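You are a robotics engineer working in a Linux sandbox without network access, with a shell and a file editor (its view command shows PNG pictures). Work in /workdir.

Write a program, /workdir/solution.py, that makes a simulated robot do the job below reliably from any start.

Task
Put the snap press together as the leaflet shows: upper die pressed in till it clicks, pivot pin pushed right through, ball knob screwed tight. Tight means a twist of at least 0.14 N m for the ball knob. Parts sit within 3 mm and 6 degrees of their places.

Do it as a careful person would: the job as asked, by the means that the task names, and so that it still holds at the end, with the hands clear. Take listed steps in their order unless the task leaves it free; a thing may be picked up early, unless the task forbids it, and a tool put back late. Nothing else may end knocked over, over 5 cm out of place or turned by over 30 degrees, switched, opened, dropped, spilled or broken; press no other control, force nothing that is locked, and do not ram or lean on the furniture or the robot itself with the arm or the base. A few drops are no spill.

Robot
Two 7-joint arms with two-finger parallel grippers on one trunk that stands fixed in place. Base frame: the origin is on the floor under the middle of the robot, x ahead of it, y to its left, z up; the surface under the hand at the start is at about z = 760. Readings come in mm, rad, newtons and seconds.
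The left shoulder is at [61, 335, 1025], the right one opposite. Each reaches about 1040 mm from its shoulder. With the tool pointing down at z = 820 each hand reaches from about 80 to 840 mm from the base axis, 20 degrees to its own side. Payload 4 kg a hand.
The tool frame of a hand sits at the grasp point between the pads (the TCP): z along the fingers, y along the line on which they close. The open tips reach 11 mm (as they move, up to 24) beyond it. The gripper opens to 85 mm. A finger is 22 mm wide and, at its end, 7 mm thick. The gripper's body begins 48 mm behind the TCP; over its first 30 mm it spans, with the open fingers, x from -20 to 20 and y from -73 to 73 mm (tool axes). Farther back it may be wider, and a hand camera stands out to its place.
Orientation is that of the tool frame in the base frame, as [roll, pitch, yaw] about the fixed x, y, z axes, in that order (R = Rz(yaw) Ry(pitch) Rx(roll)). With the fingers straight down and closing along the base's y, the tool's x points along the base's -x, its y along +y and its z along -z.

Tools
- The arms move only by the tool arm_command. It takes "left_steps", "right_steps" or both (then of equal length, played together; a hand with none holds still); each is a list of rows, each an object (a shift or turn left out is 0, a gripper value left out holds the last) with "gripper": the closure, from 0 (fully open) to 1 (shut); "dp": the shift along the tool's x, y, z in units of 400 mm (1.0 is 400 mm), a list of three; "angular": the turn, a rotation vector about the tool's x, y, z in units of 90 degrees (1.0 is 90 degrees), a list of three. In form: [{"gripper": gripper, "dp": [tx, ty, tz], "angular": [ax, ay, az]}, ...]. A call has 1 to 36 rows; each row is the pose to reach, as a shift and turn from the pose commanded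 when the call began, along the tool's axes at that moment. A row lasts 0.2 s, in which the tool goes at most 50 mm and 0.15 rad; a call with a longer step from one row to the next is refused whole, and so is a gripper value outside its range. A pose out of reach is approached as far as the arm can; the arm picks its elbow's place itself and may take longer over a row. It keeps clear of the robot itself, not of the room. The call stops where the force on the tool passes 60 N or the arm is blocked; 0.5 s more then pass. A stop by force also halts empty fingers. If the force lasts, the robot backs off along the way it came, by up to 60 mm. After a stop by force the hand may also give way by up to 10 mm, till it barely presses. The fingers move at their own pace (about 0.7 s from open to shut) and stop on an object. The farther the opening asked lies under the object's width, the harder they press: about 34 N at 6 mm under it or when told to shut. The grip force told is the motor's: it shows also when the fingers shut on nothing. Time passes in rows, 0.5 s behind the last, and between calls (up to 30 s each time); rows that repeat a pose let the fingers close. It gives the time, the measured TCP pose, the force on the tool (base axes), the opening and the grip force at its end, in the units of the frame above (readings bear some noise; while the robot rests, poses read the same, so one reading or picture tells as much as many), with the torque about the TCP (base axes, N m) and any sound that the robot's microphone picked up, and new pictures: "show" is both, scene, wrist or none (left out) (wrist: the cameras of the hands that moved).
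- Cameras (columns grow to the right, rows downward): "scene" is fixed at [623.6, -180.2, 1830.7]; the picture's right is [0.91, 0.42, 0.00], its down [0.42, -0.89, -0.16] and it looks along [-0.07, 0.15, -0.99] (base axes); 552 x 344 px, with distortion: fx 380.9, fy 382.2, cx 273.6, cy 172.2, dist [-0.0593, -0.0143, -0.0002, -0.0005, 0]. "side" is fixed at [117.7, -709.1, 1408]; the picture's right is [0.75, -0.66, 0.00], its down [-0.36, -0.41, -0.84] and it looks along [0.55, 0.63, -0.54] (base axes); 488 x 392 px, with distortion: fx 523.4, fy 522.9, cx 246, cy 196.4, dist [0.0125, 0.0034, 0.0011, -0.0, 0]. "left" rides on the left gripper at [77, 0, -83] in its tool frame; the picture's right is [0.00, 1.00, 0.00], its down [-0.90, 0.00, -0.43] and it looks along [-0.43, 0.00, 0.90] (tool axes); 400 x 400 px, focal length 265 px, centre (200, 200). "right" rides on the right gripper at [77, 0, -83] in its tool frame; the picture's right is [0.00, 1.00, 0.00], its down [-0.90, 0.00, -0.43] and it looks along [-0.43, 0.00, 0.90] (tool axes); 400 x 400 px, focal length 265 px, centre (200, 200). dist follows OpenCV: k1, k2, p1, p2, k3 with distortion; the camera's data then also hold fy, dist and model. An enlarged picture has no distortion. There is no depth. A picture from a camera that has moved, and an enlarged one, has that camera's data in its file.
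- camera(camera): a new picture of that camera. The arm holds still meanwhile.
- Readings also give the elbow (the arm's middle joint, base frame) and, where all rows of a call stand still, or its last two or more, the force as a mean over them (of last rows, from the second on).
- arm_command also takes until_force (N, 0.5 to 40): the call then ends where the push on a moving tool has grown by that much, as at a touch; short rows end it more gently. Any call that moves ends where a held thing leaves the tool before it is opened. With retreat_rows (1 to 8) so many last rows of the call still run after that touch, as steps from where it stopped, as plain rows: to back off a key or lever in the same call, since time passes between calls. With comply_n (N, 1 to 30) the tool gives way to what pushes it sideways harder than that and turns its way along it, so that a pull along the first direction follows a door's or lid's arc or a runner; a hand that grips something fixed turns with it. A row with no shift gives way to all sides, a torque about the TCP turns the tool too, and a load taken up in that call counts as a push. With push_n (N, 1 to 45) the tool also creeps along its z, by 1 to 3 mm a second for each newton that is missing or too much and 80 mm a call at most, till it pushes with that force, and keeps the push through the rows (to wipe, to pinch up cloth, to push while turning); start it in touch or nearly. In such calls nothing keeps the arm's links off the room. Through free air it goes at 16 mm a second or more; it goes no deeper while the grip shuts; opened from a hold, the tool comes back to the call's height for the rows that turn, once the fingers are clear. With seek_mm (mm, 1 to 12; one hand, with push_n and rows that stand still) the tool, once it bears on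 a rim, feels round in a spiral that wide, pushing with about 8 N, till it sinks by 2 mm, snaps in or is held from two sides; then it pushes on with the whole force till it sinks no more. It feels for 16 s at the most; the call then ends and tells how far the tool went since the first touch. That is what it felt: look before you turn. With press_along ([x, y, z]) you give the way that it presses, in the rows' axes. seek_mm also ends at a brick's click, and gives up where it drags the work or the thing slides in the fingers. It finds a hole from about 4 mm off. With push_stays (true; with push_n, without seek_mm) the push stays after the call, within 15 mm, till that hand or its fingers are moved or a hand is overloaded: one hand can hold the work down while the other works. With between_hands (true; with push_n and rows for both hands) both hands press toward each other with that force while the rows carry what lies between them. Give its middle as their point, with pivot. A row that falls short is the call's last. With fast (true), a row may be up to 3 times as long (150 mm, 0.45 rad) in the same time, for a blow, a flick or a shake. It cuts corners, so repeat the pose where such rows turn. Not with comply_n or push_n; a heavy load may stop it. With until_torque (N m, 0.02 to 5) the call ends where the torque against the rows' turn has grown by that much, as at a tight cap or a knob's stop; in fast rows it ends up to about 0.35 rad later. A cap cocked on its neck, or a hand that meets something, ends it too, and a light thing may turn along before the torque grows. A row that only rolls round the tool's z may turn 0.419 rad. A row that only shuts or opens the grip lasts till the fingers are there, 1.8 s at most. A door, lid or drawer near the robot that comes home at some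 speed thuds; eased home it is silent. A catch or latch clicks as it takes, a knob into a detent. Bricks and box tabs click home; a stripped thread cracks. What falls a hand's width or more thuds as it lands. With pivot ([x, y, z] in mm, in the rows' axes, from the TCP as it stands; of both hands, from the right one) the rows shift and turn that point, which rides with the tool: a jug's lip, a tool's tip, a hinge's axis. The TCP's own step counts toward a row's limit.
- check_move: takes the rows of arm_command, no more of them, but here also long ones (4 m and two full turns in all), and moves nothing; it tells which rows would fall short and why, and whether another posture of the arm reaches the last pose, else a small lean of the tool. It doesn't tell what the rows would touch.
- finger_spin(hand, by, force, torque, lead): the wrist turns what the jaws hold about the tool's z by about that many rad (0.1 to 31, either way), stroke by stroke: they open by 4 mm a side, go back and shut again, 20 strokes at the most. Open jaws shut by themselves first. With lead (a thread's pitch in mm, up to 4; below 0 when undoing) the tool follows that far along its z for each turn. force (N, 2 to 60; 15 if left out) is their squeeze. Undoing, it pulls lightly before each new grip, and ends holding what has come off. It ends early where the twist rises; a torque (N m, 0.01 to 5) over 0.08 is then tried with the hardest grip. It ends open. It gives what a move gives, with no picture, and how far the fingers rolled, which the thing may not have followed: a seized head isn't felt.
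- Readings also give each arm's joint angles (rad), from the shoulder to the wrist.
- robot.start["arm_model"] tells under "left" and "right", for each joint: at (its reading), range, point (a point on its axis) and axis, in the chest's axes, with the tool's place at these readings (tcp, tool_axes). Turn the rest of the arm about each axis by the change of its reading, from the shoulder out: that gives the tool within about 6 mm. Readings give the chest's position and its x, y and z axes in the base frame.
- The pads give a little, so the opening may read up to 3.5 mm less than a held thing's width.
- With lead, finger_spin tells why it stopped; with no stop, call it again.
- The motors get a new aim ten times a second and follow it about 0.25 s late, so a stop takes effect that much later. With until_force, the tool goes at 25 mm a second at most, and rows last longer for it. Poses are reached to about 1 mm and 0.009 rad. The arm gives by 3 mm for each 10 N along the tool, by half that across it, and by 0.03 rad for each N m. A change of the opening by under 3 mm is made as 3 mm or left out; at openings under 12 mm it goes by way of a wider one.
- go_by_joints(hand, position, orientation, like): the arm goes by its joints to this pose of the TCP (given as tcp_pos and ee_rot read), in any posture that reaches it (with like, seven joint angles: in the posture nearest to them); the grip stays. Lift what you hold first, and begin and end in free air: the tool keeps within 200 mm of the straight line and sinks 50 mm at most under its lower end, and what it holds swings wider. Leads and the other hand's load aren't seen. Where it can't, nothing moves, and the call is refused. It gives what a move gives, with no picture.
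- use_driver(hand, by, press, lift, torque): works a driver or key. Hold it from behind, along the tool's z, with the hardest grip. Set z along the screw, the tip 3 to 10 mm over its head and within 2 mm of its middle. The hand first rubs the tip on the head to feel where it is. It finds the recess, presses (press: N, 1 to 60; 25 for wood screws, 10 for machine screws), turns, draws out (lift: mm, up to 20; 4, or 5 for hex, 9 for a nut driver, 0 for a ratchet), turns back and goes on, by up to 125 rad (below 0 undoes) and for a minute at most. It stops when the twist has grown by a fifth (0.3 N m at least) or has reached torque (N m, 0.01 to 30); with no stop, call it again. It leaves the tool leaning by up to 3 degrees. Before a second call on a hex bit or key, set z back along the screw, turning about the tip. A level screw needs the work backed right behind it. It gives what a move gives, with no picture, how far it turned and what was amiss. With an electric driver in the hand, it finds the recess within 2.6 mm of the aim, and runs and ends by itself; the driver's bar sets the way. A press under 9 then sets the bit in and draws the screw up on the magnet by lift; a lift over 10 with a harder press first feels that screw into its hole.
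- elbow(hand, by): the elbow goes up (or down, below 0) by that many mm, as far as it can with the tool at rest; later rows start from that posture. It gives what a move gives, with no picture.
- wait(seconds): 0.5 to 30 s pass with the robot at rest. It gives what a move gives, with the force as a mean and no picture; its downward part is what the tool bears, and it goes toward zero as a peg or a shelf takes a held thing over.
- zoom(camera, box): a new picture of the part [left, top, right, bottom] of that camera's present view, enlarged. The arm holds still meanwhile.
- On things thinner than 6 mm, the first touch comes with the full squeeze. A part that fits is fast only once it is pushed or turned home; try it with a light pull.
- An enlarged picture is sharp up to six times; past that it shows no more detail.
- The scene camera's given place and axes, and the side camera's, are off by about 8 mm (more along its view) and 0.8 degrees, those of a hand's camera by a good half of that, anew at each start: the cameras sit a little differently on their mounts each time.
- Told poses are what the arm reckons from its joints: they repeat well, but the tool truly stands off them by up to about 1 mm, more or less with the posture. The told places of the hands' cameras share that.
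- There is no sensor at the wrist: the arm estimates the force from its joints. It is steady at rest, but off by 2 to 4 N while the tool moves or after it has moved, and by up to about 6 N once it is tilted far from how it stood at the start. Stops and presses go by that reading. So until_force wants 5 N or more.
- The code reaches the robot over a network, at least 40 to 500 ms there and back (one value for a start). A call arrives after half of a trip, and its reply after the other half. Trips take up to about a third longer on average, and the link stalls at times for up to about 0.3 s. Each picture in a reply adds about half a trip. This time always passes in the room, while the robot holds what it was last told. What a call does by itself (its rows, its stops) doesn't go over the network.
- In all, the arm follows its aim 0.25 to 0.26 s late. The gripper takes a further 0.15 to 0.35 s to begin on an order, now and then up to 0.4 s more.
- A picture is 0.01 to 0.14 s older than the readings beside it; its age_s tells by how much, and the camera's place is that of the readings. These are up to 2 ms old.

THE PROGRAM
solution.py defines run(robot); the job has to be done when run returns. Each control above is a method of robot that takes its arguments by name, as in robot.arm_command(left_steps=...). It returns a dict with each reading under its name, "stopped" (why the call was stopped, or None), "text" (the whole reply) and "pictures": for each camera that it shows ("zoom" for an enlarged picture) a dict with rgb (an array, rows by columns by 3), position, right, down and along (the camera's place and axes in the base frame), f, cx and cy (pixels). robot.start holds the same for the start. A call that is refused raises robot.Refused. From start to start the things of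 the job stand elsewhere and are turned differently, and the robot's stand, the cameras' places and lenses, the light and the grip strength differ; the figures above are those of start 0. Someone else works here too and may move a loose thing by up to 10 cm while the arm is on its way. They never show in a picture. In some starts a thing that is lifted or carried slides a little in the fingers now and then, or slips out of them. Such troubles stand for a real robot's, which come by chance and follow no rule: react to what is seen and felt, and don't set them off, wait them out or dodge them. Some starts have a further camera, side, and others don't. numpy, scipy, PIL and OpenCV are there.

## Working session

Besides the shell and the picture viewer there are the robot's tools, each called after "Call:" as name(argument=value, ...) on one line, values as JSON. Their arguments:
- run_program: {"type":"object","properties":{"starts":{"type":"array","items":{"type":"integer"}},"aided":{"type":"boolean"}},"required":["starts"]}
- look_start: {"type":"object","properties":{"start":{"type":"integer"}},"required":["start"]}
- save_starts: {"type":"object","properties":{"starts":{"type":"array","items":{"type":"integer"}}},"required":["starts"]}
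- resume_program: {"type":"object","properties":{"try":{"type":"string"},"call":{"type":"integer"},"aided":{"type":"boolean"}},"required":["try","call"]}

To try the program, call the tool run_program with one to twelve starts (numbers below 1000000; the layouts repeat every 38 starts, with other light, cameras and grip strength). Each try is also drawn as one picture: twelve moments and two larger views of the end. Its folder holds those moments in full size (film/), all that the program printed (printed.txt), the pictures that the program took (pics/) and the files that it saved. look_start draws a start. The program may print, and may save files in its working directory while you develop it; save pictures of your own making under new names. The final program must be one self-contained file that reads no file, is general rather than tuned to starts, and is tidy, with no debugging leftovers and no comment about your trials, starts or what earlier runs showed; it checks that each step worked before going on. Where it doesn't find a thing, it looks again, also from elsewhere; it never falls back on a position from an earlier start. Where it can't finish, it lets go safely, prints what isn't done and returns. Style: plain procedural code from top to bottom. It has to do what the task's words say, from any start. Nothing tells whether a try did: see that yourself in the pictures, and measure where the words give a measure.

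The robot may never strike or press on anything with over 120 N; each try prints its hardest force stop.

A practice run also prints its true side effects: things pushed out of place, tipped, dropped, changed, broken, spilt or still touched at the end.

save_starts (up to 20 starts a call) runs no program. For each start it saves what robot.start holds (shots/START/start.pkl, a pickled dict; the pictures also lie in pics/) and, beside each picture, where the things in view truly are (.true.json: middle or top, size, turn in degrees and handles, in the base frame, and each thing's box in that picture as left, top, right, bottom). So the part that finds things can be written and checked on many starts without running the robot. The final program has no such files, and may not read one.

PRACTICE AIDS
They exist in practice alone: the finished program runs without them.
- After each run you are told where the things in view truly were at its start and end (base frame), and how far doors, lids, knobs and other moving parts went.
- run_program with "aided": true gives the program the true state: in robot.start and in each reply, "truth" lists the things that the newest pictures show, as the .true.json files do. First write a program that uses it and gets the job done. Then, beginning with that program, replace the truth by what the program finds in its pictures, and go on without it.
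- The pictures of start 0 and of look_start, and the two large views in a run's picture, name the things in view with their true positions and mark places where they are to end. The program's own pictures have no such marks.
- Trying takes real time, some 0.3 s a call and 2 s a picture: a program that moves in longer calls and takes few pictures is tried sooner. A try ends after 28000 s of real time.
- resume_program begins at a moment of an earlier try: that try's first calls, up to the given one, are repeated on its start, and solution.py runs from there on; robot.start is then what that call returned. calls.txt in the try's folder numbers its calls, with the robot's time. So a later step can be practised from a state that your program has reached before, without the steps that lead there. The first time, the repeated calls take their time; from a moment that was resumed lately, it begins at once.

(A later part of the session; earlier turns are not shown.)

```bash
cd /workdir/dev; wc -l p*.py; cat b.sh; cat p2_arm.py
```

```text
   215 p1_shapes.py
   437 p2_arm.py
   135 p3a_take.py
   449 p3b_see.py
   252 p3c_find.py
   304 p4_plan.py
   597 p5_job.py
     7 pc.py
     9 pk.py
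    13 pk2.py
  2418 total
#!/bin/bash
# b.sh            : development build;  b.sh RUN CALL : build that resumes from runs/RUN/state_CALL.pkl;  b.sh final
cd /workdir/dev; F="p1_shapes.py p2_arm.py p3a_take.py p3b_see.py p3c_find.py p4_plan.py p5_job.py"
if [ "$1" = final ]; then cat $F > ../solution.py; exit; fi
cat $F dbg.py > ../solution.py
if [ -n "$1" ]; then echo "STATE = '$(base64 -w0 ../runs/$1/state_$2.pkl)'; CALL = $2" >> ../solution.py; fi
if [ -n "$3" ]; then cat $3 >> ../solution.py; fi
python3 -m pyflakes ../solution.py 2>/dev/null; python3 -c "exec(open('../solution.py').read())"
# ---------------------------------------------------------------- the robot's body

CAMERA = shift(77, 0, -83) @ turn("y", -25.45) @ turn("z", 90)
SWIVELS = np.radians([-40, -20, 0, 15, 30, 45, 60, 72, 84, 92, 98, 104])    # of the elbow, outward from upright
# For the five joints that bear an upright load: which of upper arm, forearm and hand each carries, its limit in N m, and its N m per rad.
CARRIED = np.array([(1, 1, 1), (1, 1, 1), (0, 1, 1), (0, 0, 1), (0, 0, 1)])
MOTORS, STIFFNESS = np.array([40, 40, 40, 9, 9]), np.array([840, 840, 840, 430, 430])
WEIGHTS = np.array([23.1, 11.1, 4.7])      # N m that each link adds when it is level
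SAG = 37.0                                 # mm behind its aim at which the arm counts as blocked


def tip(width):
    """How far the fingertips reach beyond the TCP at this opening."""
    return np.sqrt(57 ** 2 - (width / 2 - 5.5) ** 2) - 33


def hand_balls(width):
    """The gripper as balls (x, y, z, radius) in the tool's axes."""
    y, z = width / 2, tip(width)
    knuckle, elbow = np.array([0, y + 23, z - 50]), np.array([0, 56 + width / 11, -66 - width / 4])
    finger = [(grid((-7.5, -2.5, 2.5, 7.5), y + 3.5, z - np.arange(3.5, 36, 5)), 3.5),
              (grid(0, y + 6.7, z - np.arange(11, 40, 6)), 7),
              (grid((-7, 7), y + np.array([7, 15, 23]), z - 46), 7.5),
              (np.linspace(knuckle, elbow, 4)[1:], 14)]
    finger += [(np.linspace((x, y + 7, z - 62), (x, 14, -76), 3), 8) for x in (-11.5, 11.5)]
    body = [(grid(0, (-22, 0, 22), (-69, -88)), 22), (circle(27, -112, 8), 14),
            (grid(0, 0, np.arange(-130, -260, -30)), 42), (grid(-42, (-5, 5), (-95, -112)), 17),
            (grid(82, (-4, 4), -99), 23), (grid(55, 0, -115), 12), (grid(60, (-30, 0, 30), -150), 25)]
    parts = finger + [(points * (1, -1, 1), radius) for points, radius in finger] + body
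    return np.vstack([np.c_[points, np.full(len(points), radius)] for points, radius in parts])


def part_balls(name, pose):
    """A part as small balls along the edges of its solids' boxes."""
    balls = []
    for piece in SHAPES[name]["solids"]:
        low, high = piece["low"], piece["high"]
        radius = min(high - low) / 2
        axes = [np.linspace(a + radius, b - radius, 1 + int((b - a - 1.5 * radius) // radius)) for a, b in zip(low, high)]
        centres = placed(pose, grid(*axes))
        balls.append(np.c_[centres, np.full(len(centres), radius * 1.2)])
    return np.vstack(balls)


def load_arm(model, chest):
    arm = {"at": np.array(model["at"]), "range": np.array(model["range"]), "axis": unit(np.array(model["axis"])),
           "point": np.array(model["point"]) + chest, "tool": shift(*(np.array(model["tcp"]) + chest))}
    arm["tool"][:3, :3] = Rotation.from_matrix(np.array(model["tool_axes"]).T).as_matrix()
    tool, points, axes = (value[0] for value in forward(arm, np.zeros(7)))
    arm.update(shoulder=points[1], lengths=np.diff(np.r_[points[[1, 3, 5], 2], tool[2, 3]]),
               signs=axes.sum(1).round(), upright=tool[:3, :3])
    return arm


def forward(arm, angles):
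    """Tool poses, and points and axes of the joints, for a stack of postures."""
    angles = np.atleast_2d(angles)
    pose = np.tile(np.eye(4), (len(angles), 1, 1))
    points, axes = [], []
    for point, axis, change in zip(arm["point"], arm["axis"], (angles - arm["at"]).T):
        points.append(pose[:, :3, :3] @ point + pose[:, :3, 3])
        axes.append(pose[:, :3, :3] @ axis)
        pose[:, :3, :3] = pose[:, :3, :3] @ Rotation.from_rotvec(change[:, None] * axis).as_matrix()
        pose[:, :3, 3] = points[-1] - pose[:, :3, :3] @ point
    return pose @ arm["tool"], np.stack(points, 1), np.stack(axes, 1)


def exact_postures(hand, poses, angles):
    """The postures next to the given ones that put the tool at the poses."""
    arm = arms[hand]
    for _ in range(12):
        tools, points, axes = forward(arm, angles)
        errors = np.c_[(poses[..., :3, 3] - tools[:, :3, 3]) / 300, rotation_of(poses @ inv(tools))]
        rates = np.concatenate([np.cross(axes, tools[:, None, :3, 3] - points) / 300, axes], 2)
        steps = (rates @ np.linalg.solve(rates.swapaxes(1, 2) @ rates + 1e-3 * np.eye(6), errors[..., None]))[..., 0]
        angles = np.clip(angles + steps / np.maximum(1, 2 * abs(steps).max(1, keepdims=True)), *(arm["range"] + (0.04, -0.04)).T)
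    return angles


def ball_joint(rotation):
    """Both ways to make a rotation from turns about z, y and z."""
    first = np.arctan2(rotation[..., 1, 2], rotation[..., 0, 2])
    second = np.arccos(np.clip(rotation[..., 2, 2], -1, 1))
    third = np.arctan2(rotation[..., 2, 1], -rotation[..., 2, 0])
    other = [first - np.copysign(np.pi, first), -second, third - np.copysign(np.pi, third)]
    return np.stack([first, second, third], -1), np.stack(other, -1)


def all_postures(hand, poses):
    """For each pose: angles [..., swivel, branch, 7], elbows, wrist, and whether it is in reach."""
    arm = arms[hand]
    upper, fore, last = arm["lengths"]
    wrist = (poses[..., :3, 3] - last * poses[..., :3, 2])[..., None, :]
    span = norm(wrist - arm["shoulder"], axis=-1, keepdims=True)
    along = (wrist - arm["shoulder"]) / span
    sideways = unit(np.cross(UP, along))
    out = np.cos(SWIVELS)[:, None] * np.cross(along, sideways) + SIDE[hand] * np.sin(SWIVELS)[:, None] * sideways
    cosine = np.clip((upper ** 2 + span ** 2 - fore ** 2) / (2 * upper * span), -0.9999, 0.9999)
    u = cosine * along + np.sqrt(1 - cosine ** 2) * out
    elbow = arm["shoulder"] + upper * u
    v = unit(wrist - elbow)
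    hinge = np.cross(out, along)
    shoulders = ball_joint(np.stack([np.cross(hinge, u), hinge, u], -1))
    wrists = ball_joint(np.stack([np.cross(hinge, v), hinge, v], -2) @ (poses[..., None, :3, :3] @ arm["upright"].T))
    bend = np.radians(degrees_between(u, v))[..., None]
    angles = np.stack([np.concatenate([s, bend, w], -1) for s in shoulders for w in wrists], -2)
    return angles * arm["signs"], elbow, wrist, span[..., 0, 0] < upper + fore - 6


def arm_balls(hand, elbow, wrist):
    """Upper arm and forearm as balls, with some room to spare."""
    shoulder = arms[hand]["shoulder"]
    centres = [shoulder + (elbow - shoulder) * t for t in (0.4, 0.55, 0.7, 0.85)]
    centres += [elbow + (wrist - elbow) * t for t in (0, 0.2, 0.4, 0.6, 0.8, 1)]
    return np.stack(centres, -2), np.array([62.0] * 5 + [56.0] * 5)


def tool_balls(hand):
    """The gripper as it is now, with what it holds."""
    balls = hand_balls(opening(hand))
    return np.r_[balls, part_balls(*held[hand][:2])] if hand in held else balls


def body_balls(hand, angles, balls):
    tools, points, _ = forward(arms[hand], angles)
    centres, radii = arm_balls(hand, points[:, 3], points[:, 5])
    return np.concatenate([centres, placed(tools, balls[:, :3])], 1), np.r_[radii, balls[:, 3]]


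def room_gap(centres, radii, obstacles, far=40.0):
    """The least gap between each set of balls and the table or the obstacles."""
    points = centres.reshape(-1, 3)
    radii = np.broadcast_to(radii, centres.shape[:-1]).ravel()
    gaps = np.minimum(points[:, 2] - TABLE - radii, far)
    for name, pose in obstacles.items():
        box = corners(name, pose)
        near = np.flatnonzero(points[:, 2] - radii - far < box[:, 2].max())
        near = near[np.maximum(box.min(0) - points[near], points[near] - box.max(0)).max(1) < radii[near] + far]
        local = placed(inv(pose), points[near])
        for piece in SHAPES[name]["solids"] if len(near) else ():
            close = np.maximum(piece["low"] - local, local - piece["high"]).max(1) - radii[near] < gaps[near]
            index = near[close]
            depth = (local[close] @ piece["normals"].T - piece["reach"]).max(1)
            gaps[index] = np.minimum(gaps[index], depth - radii[index])
    return gaps.reshape(centres.shape[:-1]).min(-1)


def ball_gap(centres, radii, others, far=40.0):
    """The least gap between each set of balls and some other balls (x, y, z, radius)."""
    points = centres.reshape(-1, 3)
    radii = np.broadcast_to(radii, centres.shape[:-1]).ravel()
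    gaps = np.full(len(points), far)
    for group in (others[others[:, 3] < 12], others[others[:, 3] >= 12]):
        if len(group):
            low, high = (group[:, :3] - group[:, 3:]).min(0), (group[:, :3] + group[:, 3:]).max(0)
            near = np.flatnonzero(np.maximum(low - points, points - high).max(1) < radii + far)
            gaps[near] = np.minimum(gaps[near], (cdist(points[near], group[:, :3]) - group[:, 3]).min(1) - radii[near])
    return gaps.reshape(centres.shape[:-1]).min(-1)


def robot_balls(hand, other_angles=None):
    """What this hand's arm must keep clear of: the trunk's post, both arms' feet and the other arm."""
    feet = [np.c_[grid(*arms[side]["shoulder"][:2], np.arange(780, 1050, 60)), np.full(5, 58)] for side in HANDS]
    post = np.c_[grid(0, 0, np.arange(780, 1700, 50)), np.full(19, 55)]
    other = OTHER[hand]
    centres, radii = body_balls(other, posture(other) if other_angles is None else other_angles, tool_balls(other))
    return np.vstack(feet + [post, np.c_[centres[0], radii]])


def strength(hand, poses, elbow, wrist, push):
    """How hard, in N, each posture can press up (or down, for a push below 0) before a motor gives out or the arm sags too far."""
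    links = np.stack(np.broadcast_arrays(unit(elbow - arms[hand]["shoulder"]), unit(wrist - elbow), poses[..., None, :3, 2]))
    upper, fore, last = links
    axes = unit(np.stack([np.cross(UP, upper), upper, np.cross(upper, fore), fore, np.cross(fore, last)]) + 1e-9)
    moments = np.einsum("j...k,l...k->...jl", axes, np.cross(links, UP)) * CARRIED
    levers, weights = moments @ (arms[hand]["lengths"] + (0, 0, 15)) / 1000 + 1e-9, moments @ WEIGHTS
    spare = (MOTORS - np.sign(levers * push) * weights) / abs(levers)
    return np.minimum(spare.min(-1), SAG / (1000 * levers ** 2 / STIFFNESS).sum(-1))


def best_postures(hand, paths, obstacles, others, push=0):
    """For each path of tool poses, its easiest first posture and that one's strain (inf if there is none)."""
    angles, elbow, wrist, in_reach = all_postures(hand, paths)
    low, high = arms[hand]["range"].T
    margin = np.minimum(angles - low, high - angles).min(-1)
    centres, radii = arm_balls(hand, elbow, wrist)
    gap = np.minimum(room_gap(centres, radii, obstacles), ball_gap(centres, radii, others))[..., None]
    strain = (np.maximum(0, 0.5 - margin) * 4 + np.maximum(0, 0.6 - abs(angles[..., 5])) * 4
              + np.maximum(0, 0.75 - angles[..., 3]) * 4 + np.maximum(0, 30 - gap) / 30
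              + 0.3 * abs(SWIVELS - 0.3)[:, None] + 0.3 * (angles[..., 1] < 0))
    if push:
        strain[:, -2] += 1.5 * np.maximum(0, abs(push) - strength(hand, paths[:, -2], elbow[:, -2], wrist[:, -2], push))[..., None]
    else:
        strain[..., SWIVELS > np.pi / 2, :] = np.inf
    strain[(margin < 0.12) | (gap < 0) | ~in_reach[..., None, None]] = np.inf
    jumps = abs(np.diff(angles, axis=1)).max(-1).max(1, initial=0)
    strain = np.where(jumps < 1.2, strain.max(1) + 0.5 * jumps, np.inf).reshape(len(paths), -1)
    first = angles[:, 0].reshape(len(paths), -1, 7)
    pick = (strain + 0.06 * abs(first - posture(hand)).sum(-1)).argmin(1)
    rows = np.arange(len(paths))
    return first[rows, pick], strain[rows, pick]


# ---------------------------------------------------------------- readings and moves

def call(control, **arguments):
    """Use a control of the robot; note its readings and sounds, and whether a hand has lost its part."""
    reply = getattr(link["robot"], control)(**arguments)
    link.update({key: value for key, value in reply.items() if key.startswith(HANDS)})
    link["heard"] += "".join(line for line in reply["text"].splitlines() if line.startswith("heard"))
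    for hand, (name, carried, width) in list(held.items()):
        if opening(hand) < max(width - 5, 3):
            del held[hand]
            things[name] = shift(*middle_of(name, tool(hand) @ carried)[:2]) @ laid(name, LEVEL)
            raise Setback(f"the {name} slipped out of the fingers")
    return reply


def tool(hand):
    pose = shift(*link[hand + "_tcp_pos"])
    pose[:3, :3] = Rotation.from_euler("xyz", link[hand + "_ee_rot"]).as_matrix()
    return pose


def posture(hand):
    return np.array(link[hand + "_joint angles"])


def opening(hand):
    return link[hand + "_opening"]


def force(hand):
    return np.array(link[hand + "_ft_force"])


def torque(hand):
    return np.array(link[hand + "_wrist_torque"])


def row(change):
    return {"dp": list(change[:3, 3] / 400), "angular": list(rotation_of(change) * 2 / np.pi)}


def jaws(width):
    return {"gripper": float(np.clip(1 - width / 85, 0, 1))}


def follow(hand, changes, **options):
    """Move the tool through poses given in its own axes, one in each row."""
    return call("arm_command", **{hand + "_steps": [row(change) for change in changes]}, **options)


def glide(hand, goal, step, **options):
    """Move the tool straight to the goal, by about step mm a row."""
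    change = inv(tool(hand)) @ goal
    way, angle = change[:3, 3], rotation_of(change)
    count = int(np.clip(np.ceil(max(norm(way) / step, norm(angle) / min(0.09, step / 100))), 1, 36))
    return follow(hand, [shift(*way * t) @ spin(angle * t) for t in np.arange(1, count + 1) / count], **options)


def short_of(hand, goal):
    return norm(tool(hand)[:3, 3] - goal[:3, 3])


def settle(hand, goal, within=2.0):
    """Move straight to the goal through free air, and correct till the tool is there."""
    for _ in range(5):
        if glide(hand, goal, 10)["stopped"]:
            raise Setback(f"the {hand} arm was stopped on its way")
        if short_of(hand, goal) < within and norm(rotation_of(inv(goal) @ tool(hand))) < within / 50:
            return
    if short_of(hand, goal) > within + 3:
        raise Setback(f"the {hand} arm fell short")


def ease(hand, goal, step, limit=8):
    """Move straight to the goal till something resists; gives how far short of it the tool is."""
    for _ in range(4):
        before = short_of(hand, goal)
        if not glide(hand, goal, step, until_force=limit)["stopped"] or not 1.5 < short_of(hand, goal) < before - 3:
            break
    return short_of(hand, goal)


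def set_jaws(hand, width):
    call("arm_command", **{hand + "_steps": [jaws(width)] * 2})
    return opening(hand)


def fall_risk(hand, angles, goal):
    """How badly the held part would fare if it fell from these postures: from high up, askew, or near the table's edge."""
    name, carried, _ = held[hand]
    poses = forward(arms[hand], np.vstack([angles, goal]))[0] @ carried
    height = placed(poses, corners(name, LEVEL))[..., 2].min(1) - TABLE
    borders = ConvexHull(link["places"]).equations
    outside = np.maximum(0, (poses[:, :2, 3] @ borders[:, :2].T + borders[:, 2]).max(1))
    return (height / 40 + outside / 25 + degrees_between(poses[:, 2, :3], poses[-1, 2, :3]) / 50)[:-1]


def low_postures(hand, start, goal, count=70):
    """Postures between start and goal that have the held part just over the table, as upright as it is at the goal."""
    carried, balls = held[hand][1], tool_balls(hand)
    shares = chance.uniform(-0.15, 1.15, (count, 1)).clip(0, 1)
    angles = start + shares * (goal - start)
    first, last = forward(arms[hand], [start, goal])[0] @ carried
    parts = forward(arms[hand], angles)[0] @ carried
    ups = parts[:, :3, :3] @ last[2, :3]
    righting = unit(np.cross(ups, UP) + 1e-9) * np.radians(degrees_between(ups, np.array(UP)))[:, None]
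    parts[:, :3, :3] = Rotation.from_rotvec(righting).as_matrix() @ parts[:, :3, :3]
    parts[:, :3, 3] = first[:3, 3] + shares * (last - first)[:3, 3] + chance.normal(0, 55, (count, 3))
    tools = parts @ inv(carried)
    tools[:, 2, 3] += TABLE + 28 + chance.exponential(25, count) - (placed(tools, balls[:, :3])[..., 2] - balls[:, 3]).min(1)
    return exact_postures(hand, tools, angles)


def find_way(hand, start, goal, obstacles):
    """Postures from start to goal between which the arm can swing freely, or None. A part is carried low."""
    balls, others = tool_balls(hand), robot_balls(hand)

    def gaps(angles):
        centres, radii = body_balls(hand, angles, balls)
        return np.minimum(room_gap(centres, radii, obstacles), ball_gap(centres, radii, others))

    ends = np.array([start, goal])
    end_gaps = gaps(ends)

    def free(angles):
        away = abs(angles[:, None] - ends).max(-1)
        return gaps(angles) >= np.minimum(24, (end_gaps - 2 + 40 * away).min(1))

    moves = [(25, 0), (70, 0), (0, 70), (160, 30), (280, 0), *chance.uniform((0, 40), (140, 200), (6, 2))]
    retreats = [raised(pose, up) @ shift(z=-back) for pose in forward(arms[hand], ends)[0] for up, back in moves]
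    nodes = np.vstack([exact_postures(hand, np.array(retreats), np.repeat(ends, len(moves), 0)),
                       start + chance.random((70, 1)) * (goal - start) + chance.normal(0, 0.45, (70, 7)),
                       low_postures(hand, start, goal) if hand in held else ends[:0]])
    nodes = np.clip(nodes, *(arms[hand]["range"] + (0.1, -0.1)).T)
    nodes = np.r_[ends, nodes[free(nodes)]]
    weights = (1.5, 1.5, 1, 1, 0.6, 0.6, 0.3)
    lengths = cdist(nodes * weights, nodes * weights) + 0.1
    if hand in held:
        risks = fall_risk(hand, ((nodes + nodes[:, None]) / 2).reshape(-1, 7), goal).reshape(lengths.shape)
        lengths *= 1 + np.maximum(0, (4 * risks + risks.diagonal() + risks.diagonal()[:, None]) / 6)
    cleared = set()
    for _ in range(1500):
        before = dijkstra(lengths, indices=1, return_predecessors=True)[1]
        if before[0] < 0:
            break
        way = [0]
        while way[-1] != 1:
            way.append(before[way[-1]])
        for a, b in zip(way, way[1:]):
            if (a, b) not in cleared:
                line = np.linspace(nodes[a], nodes[b], 3 + int(norm((nodes[a] - nodes[b]) * weights) / 0.04))
                if not (free(line[2::5]).all() and free(line).all()):
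                    lengths[a, b] = lengths[b, a] = 0
                    break
                cleared.add((a, b))
        else:
            return nodes[way]
    return None


def short_swings(hand, start, goal):
    """Ends of swings so short that the tool's way in each is nearly straight, and slow if it holds a part."""
    middle = (start + goal) / 2
    a, b, c = forward(arms[hand], [start, middle, goal])[0][:, :3, 3]
    if norm(b - (a + c) / 2) < 18 and abs(goal - start).max() < 1.6 and (hand not in held or norm(c - a) < 70):
        return [goal]
    return short_swings(hand, start, middle) + short_swings(hand, middle, goal)


def swing(hand, pose, angles):
    """Go by the joints to a pose; gives whether the arm was stopped."""
    return call("go_by_joints", hand=hand, position=list(pose[:3, 3]), like=list(angles),
                orientation=list(Rotation.from_matrix(pose[:3, :3]).as_euler("xyz")))["stopped"]


def travel(hand, pose, angles):
    """Bring the tool to a pose in free air, in the given posture, round all that is in the way."""
    goal = exact_postures(hand, pose, angles)[0]
    for _ in range(4):
        way = find_way(hand, posture(hand), goal, scene())
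        if way is None:
            continue
        stops = [stop for a, b in zip(way, way[1:]) for stop in short_swings(hand, a, b)]
        poses = list(forward(arms[hand], stops)[0][:-1]) + [pose]
        try:
            for there, stop in zip(poses, stops):
                before = tool(hand), posture(hand)
                if swing(hand, there, stop):
                    swing(hand, *before)
                    raise Setback(f"the {hand} arm met something")
            return True
        except link["robot"].Refused:
            continue
    return False


def rate_paths(hand, paths, bodies, obstacles, least, others, push=0):
    """Cost (inf if it can't be done) and first posture for each path of tool poses; bodies has the tool's balls at each pose.

    After setbacks the costs are blurred, so that a plan that failed isn't all that is tried.
    """
    cost, angles = np.full(len(paths), np.inf), np.zeros((len(paths), 7))
    good = np.flatnonzero(all_postures(hand, paths)[3].all(1))
    gap = np.full(len(paths), np.inf)
    for k, balls in enumerate(bodies):
        centres = placed(paths[good, k], balls[:, :3])
        gap[good] = np.minimum(gap[good], room_gap(centres, balls[:, 3], obstacles, least + 6))
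        gap[good] = np.minimum(gap[good], ball_gap(centres, balls[:, 3], others, least + 6))
        good = good[gap[good] > least]
    if len(good):
        angles[good], strain = best_postures(hand, paths[good], obstacles, others, push)
        cost[good] = strain + np.maximum(0, least + 5 - gap[good]) / 3 + chance.exponential(link["doubt"], len(good))
        cost[good] += 0.2 * abs(angles[good] - posture(hand)).sum(1) * (hand in held)
    return cost, angles


def go_to_best(hand, poses, extra):
    """Travel to the easiest of these poses and open the jaws, if empty, out of the camera's way; gives whether it got to one."""
    balls = tool_balls(hand) if hand in held else hand_balls(85)
    cost, angles = rate_paths(hand, poses[:, None], [balls], scene(), 18, robot_balls(hand))
    cost = cost + extra + 0.1 * abs(angles - posture(hand)).sum(1)
    there = any(travel(hand, poses[best], angles[best]) for best in np.argsort(cost)[:3] if np.isfinite(cost[best]))
    if there and hand not in held and opening(hand) < 80:
        set_jaws(hand, 85)
    return there


def wake(robot):
    link.update(robot.start, robot=robot, heard="", doubt=0, stiff=0)
    for hand in HANDS:
        arms[hand] = load_arm(robot.start["arm_model"][hand], np.array(robot.start["chest position"]))
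    eyes.update({camera: np.eye(4) for camera in robot.start["pictures"]})
```

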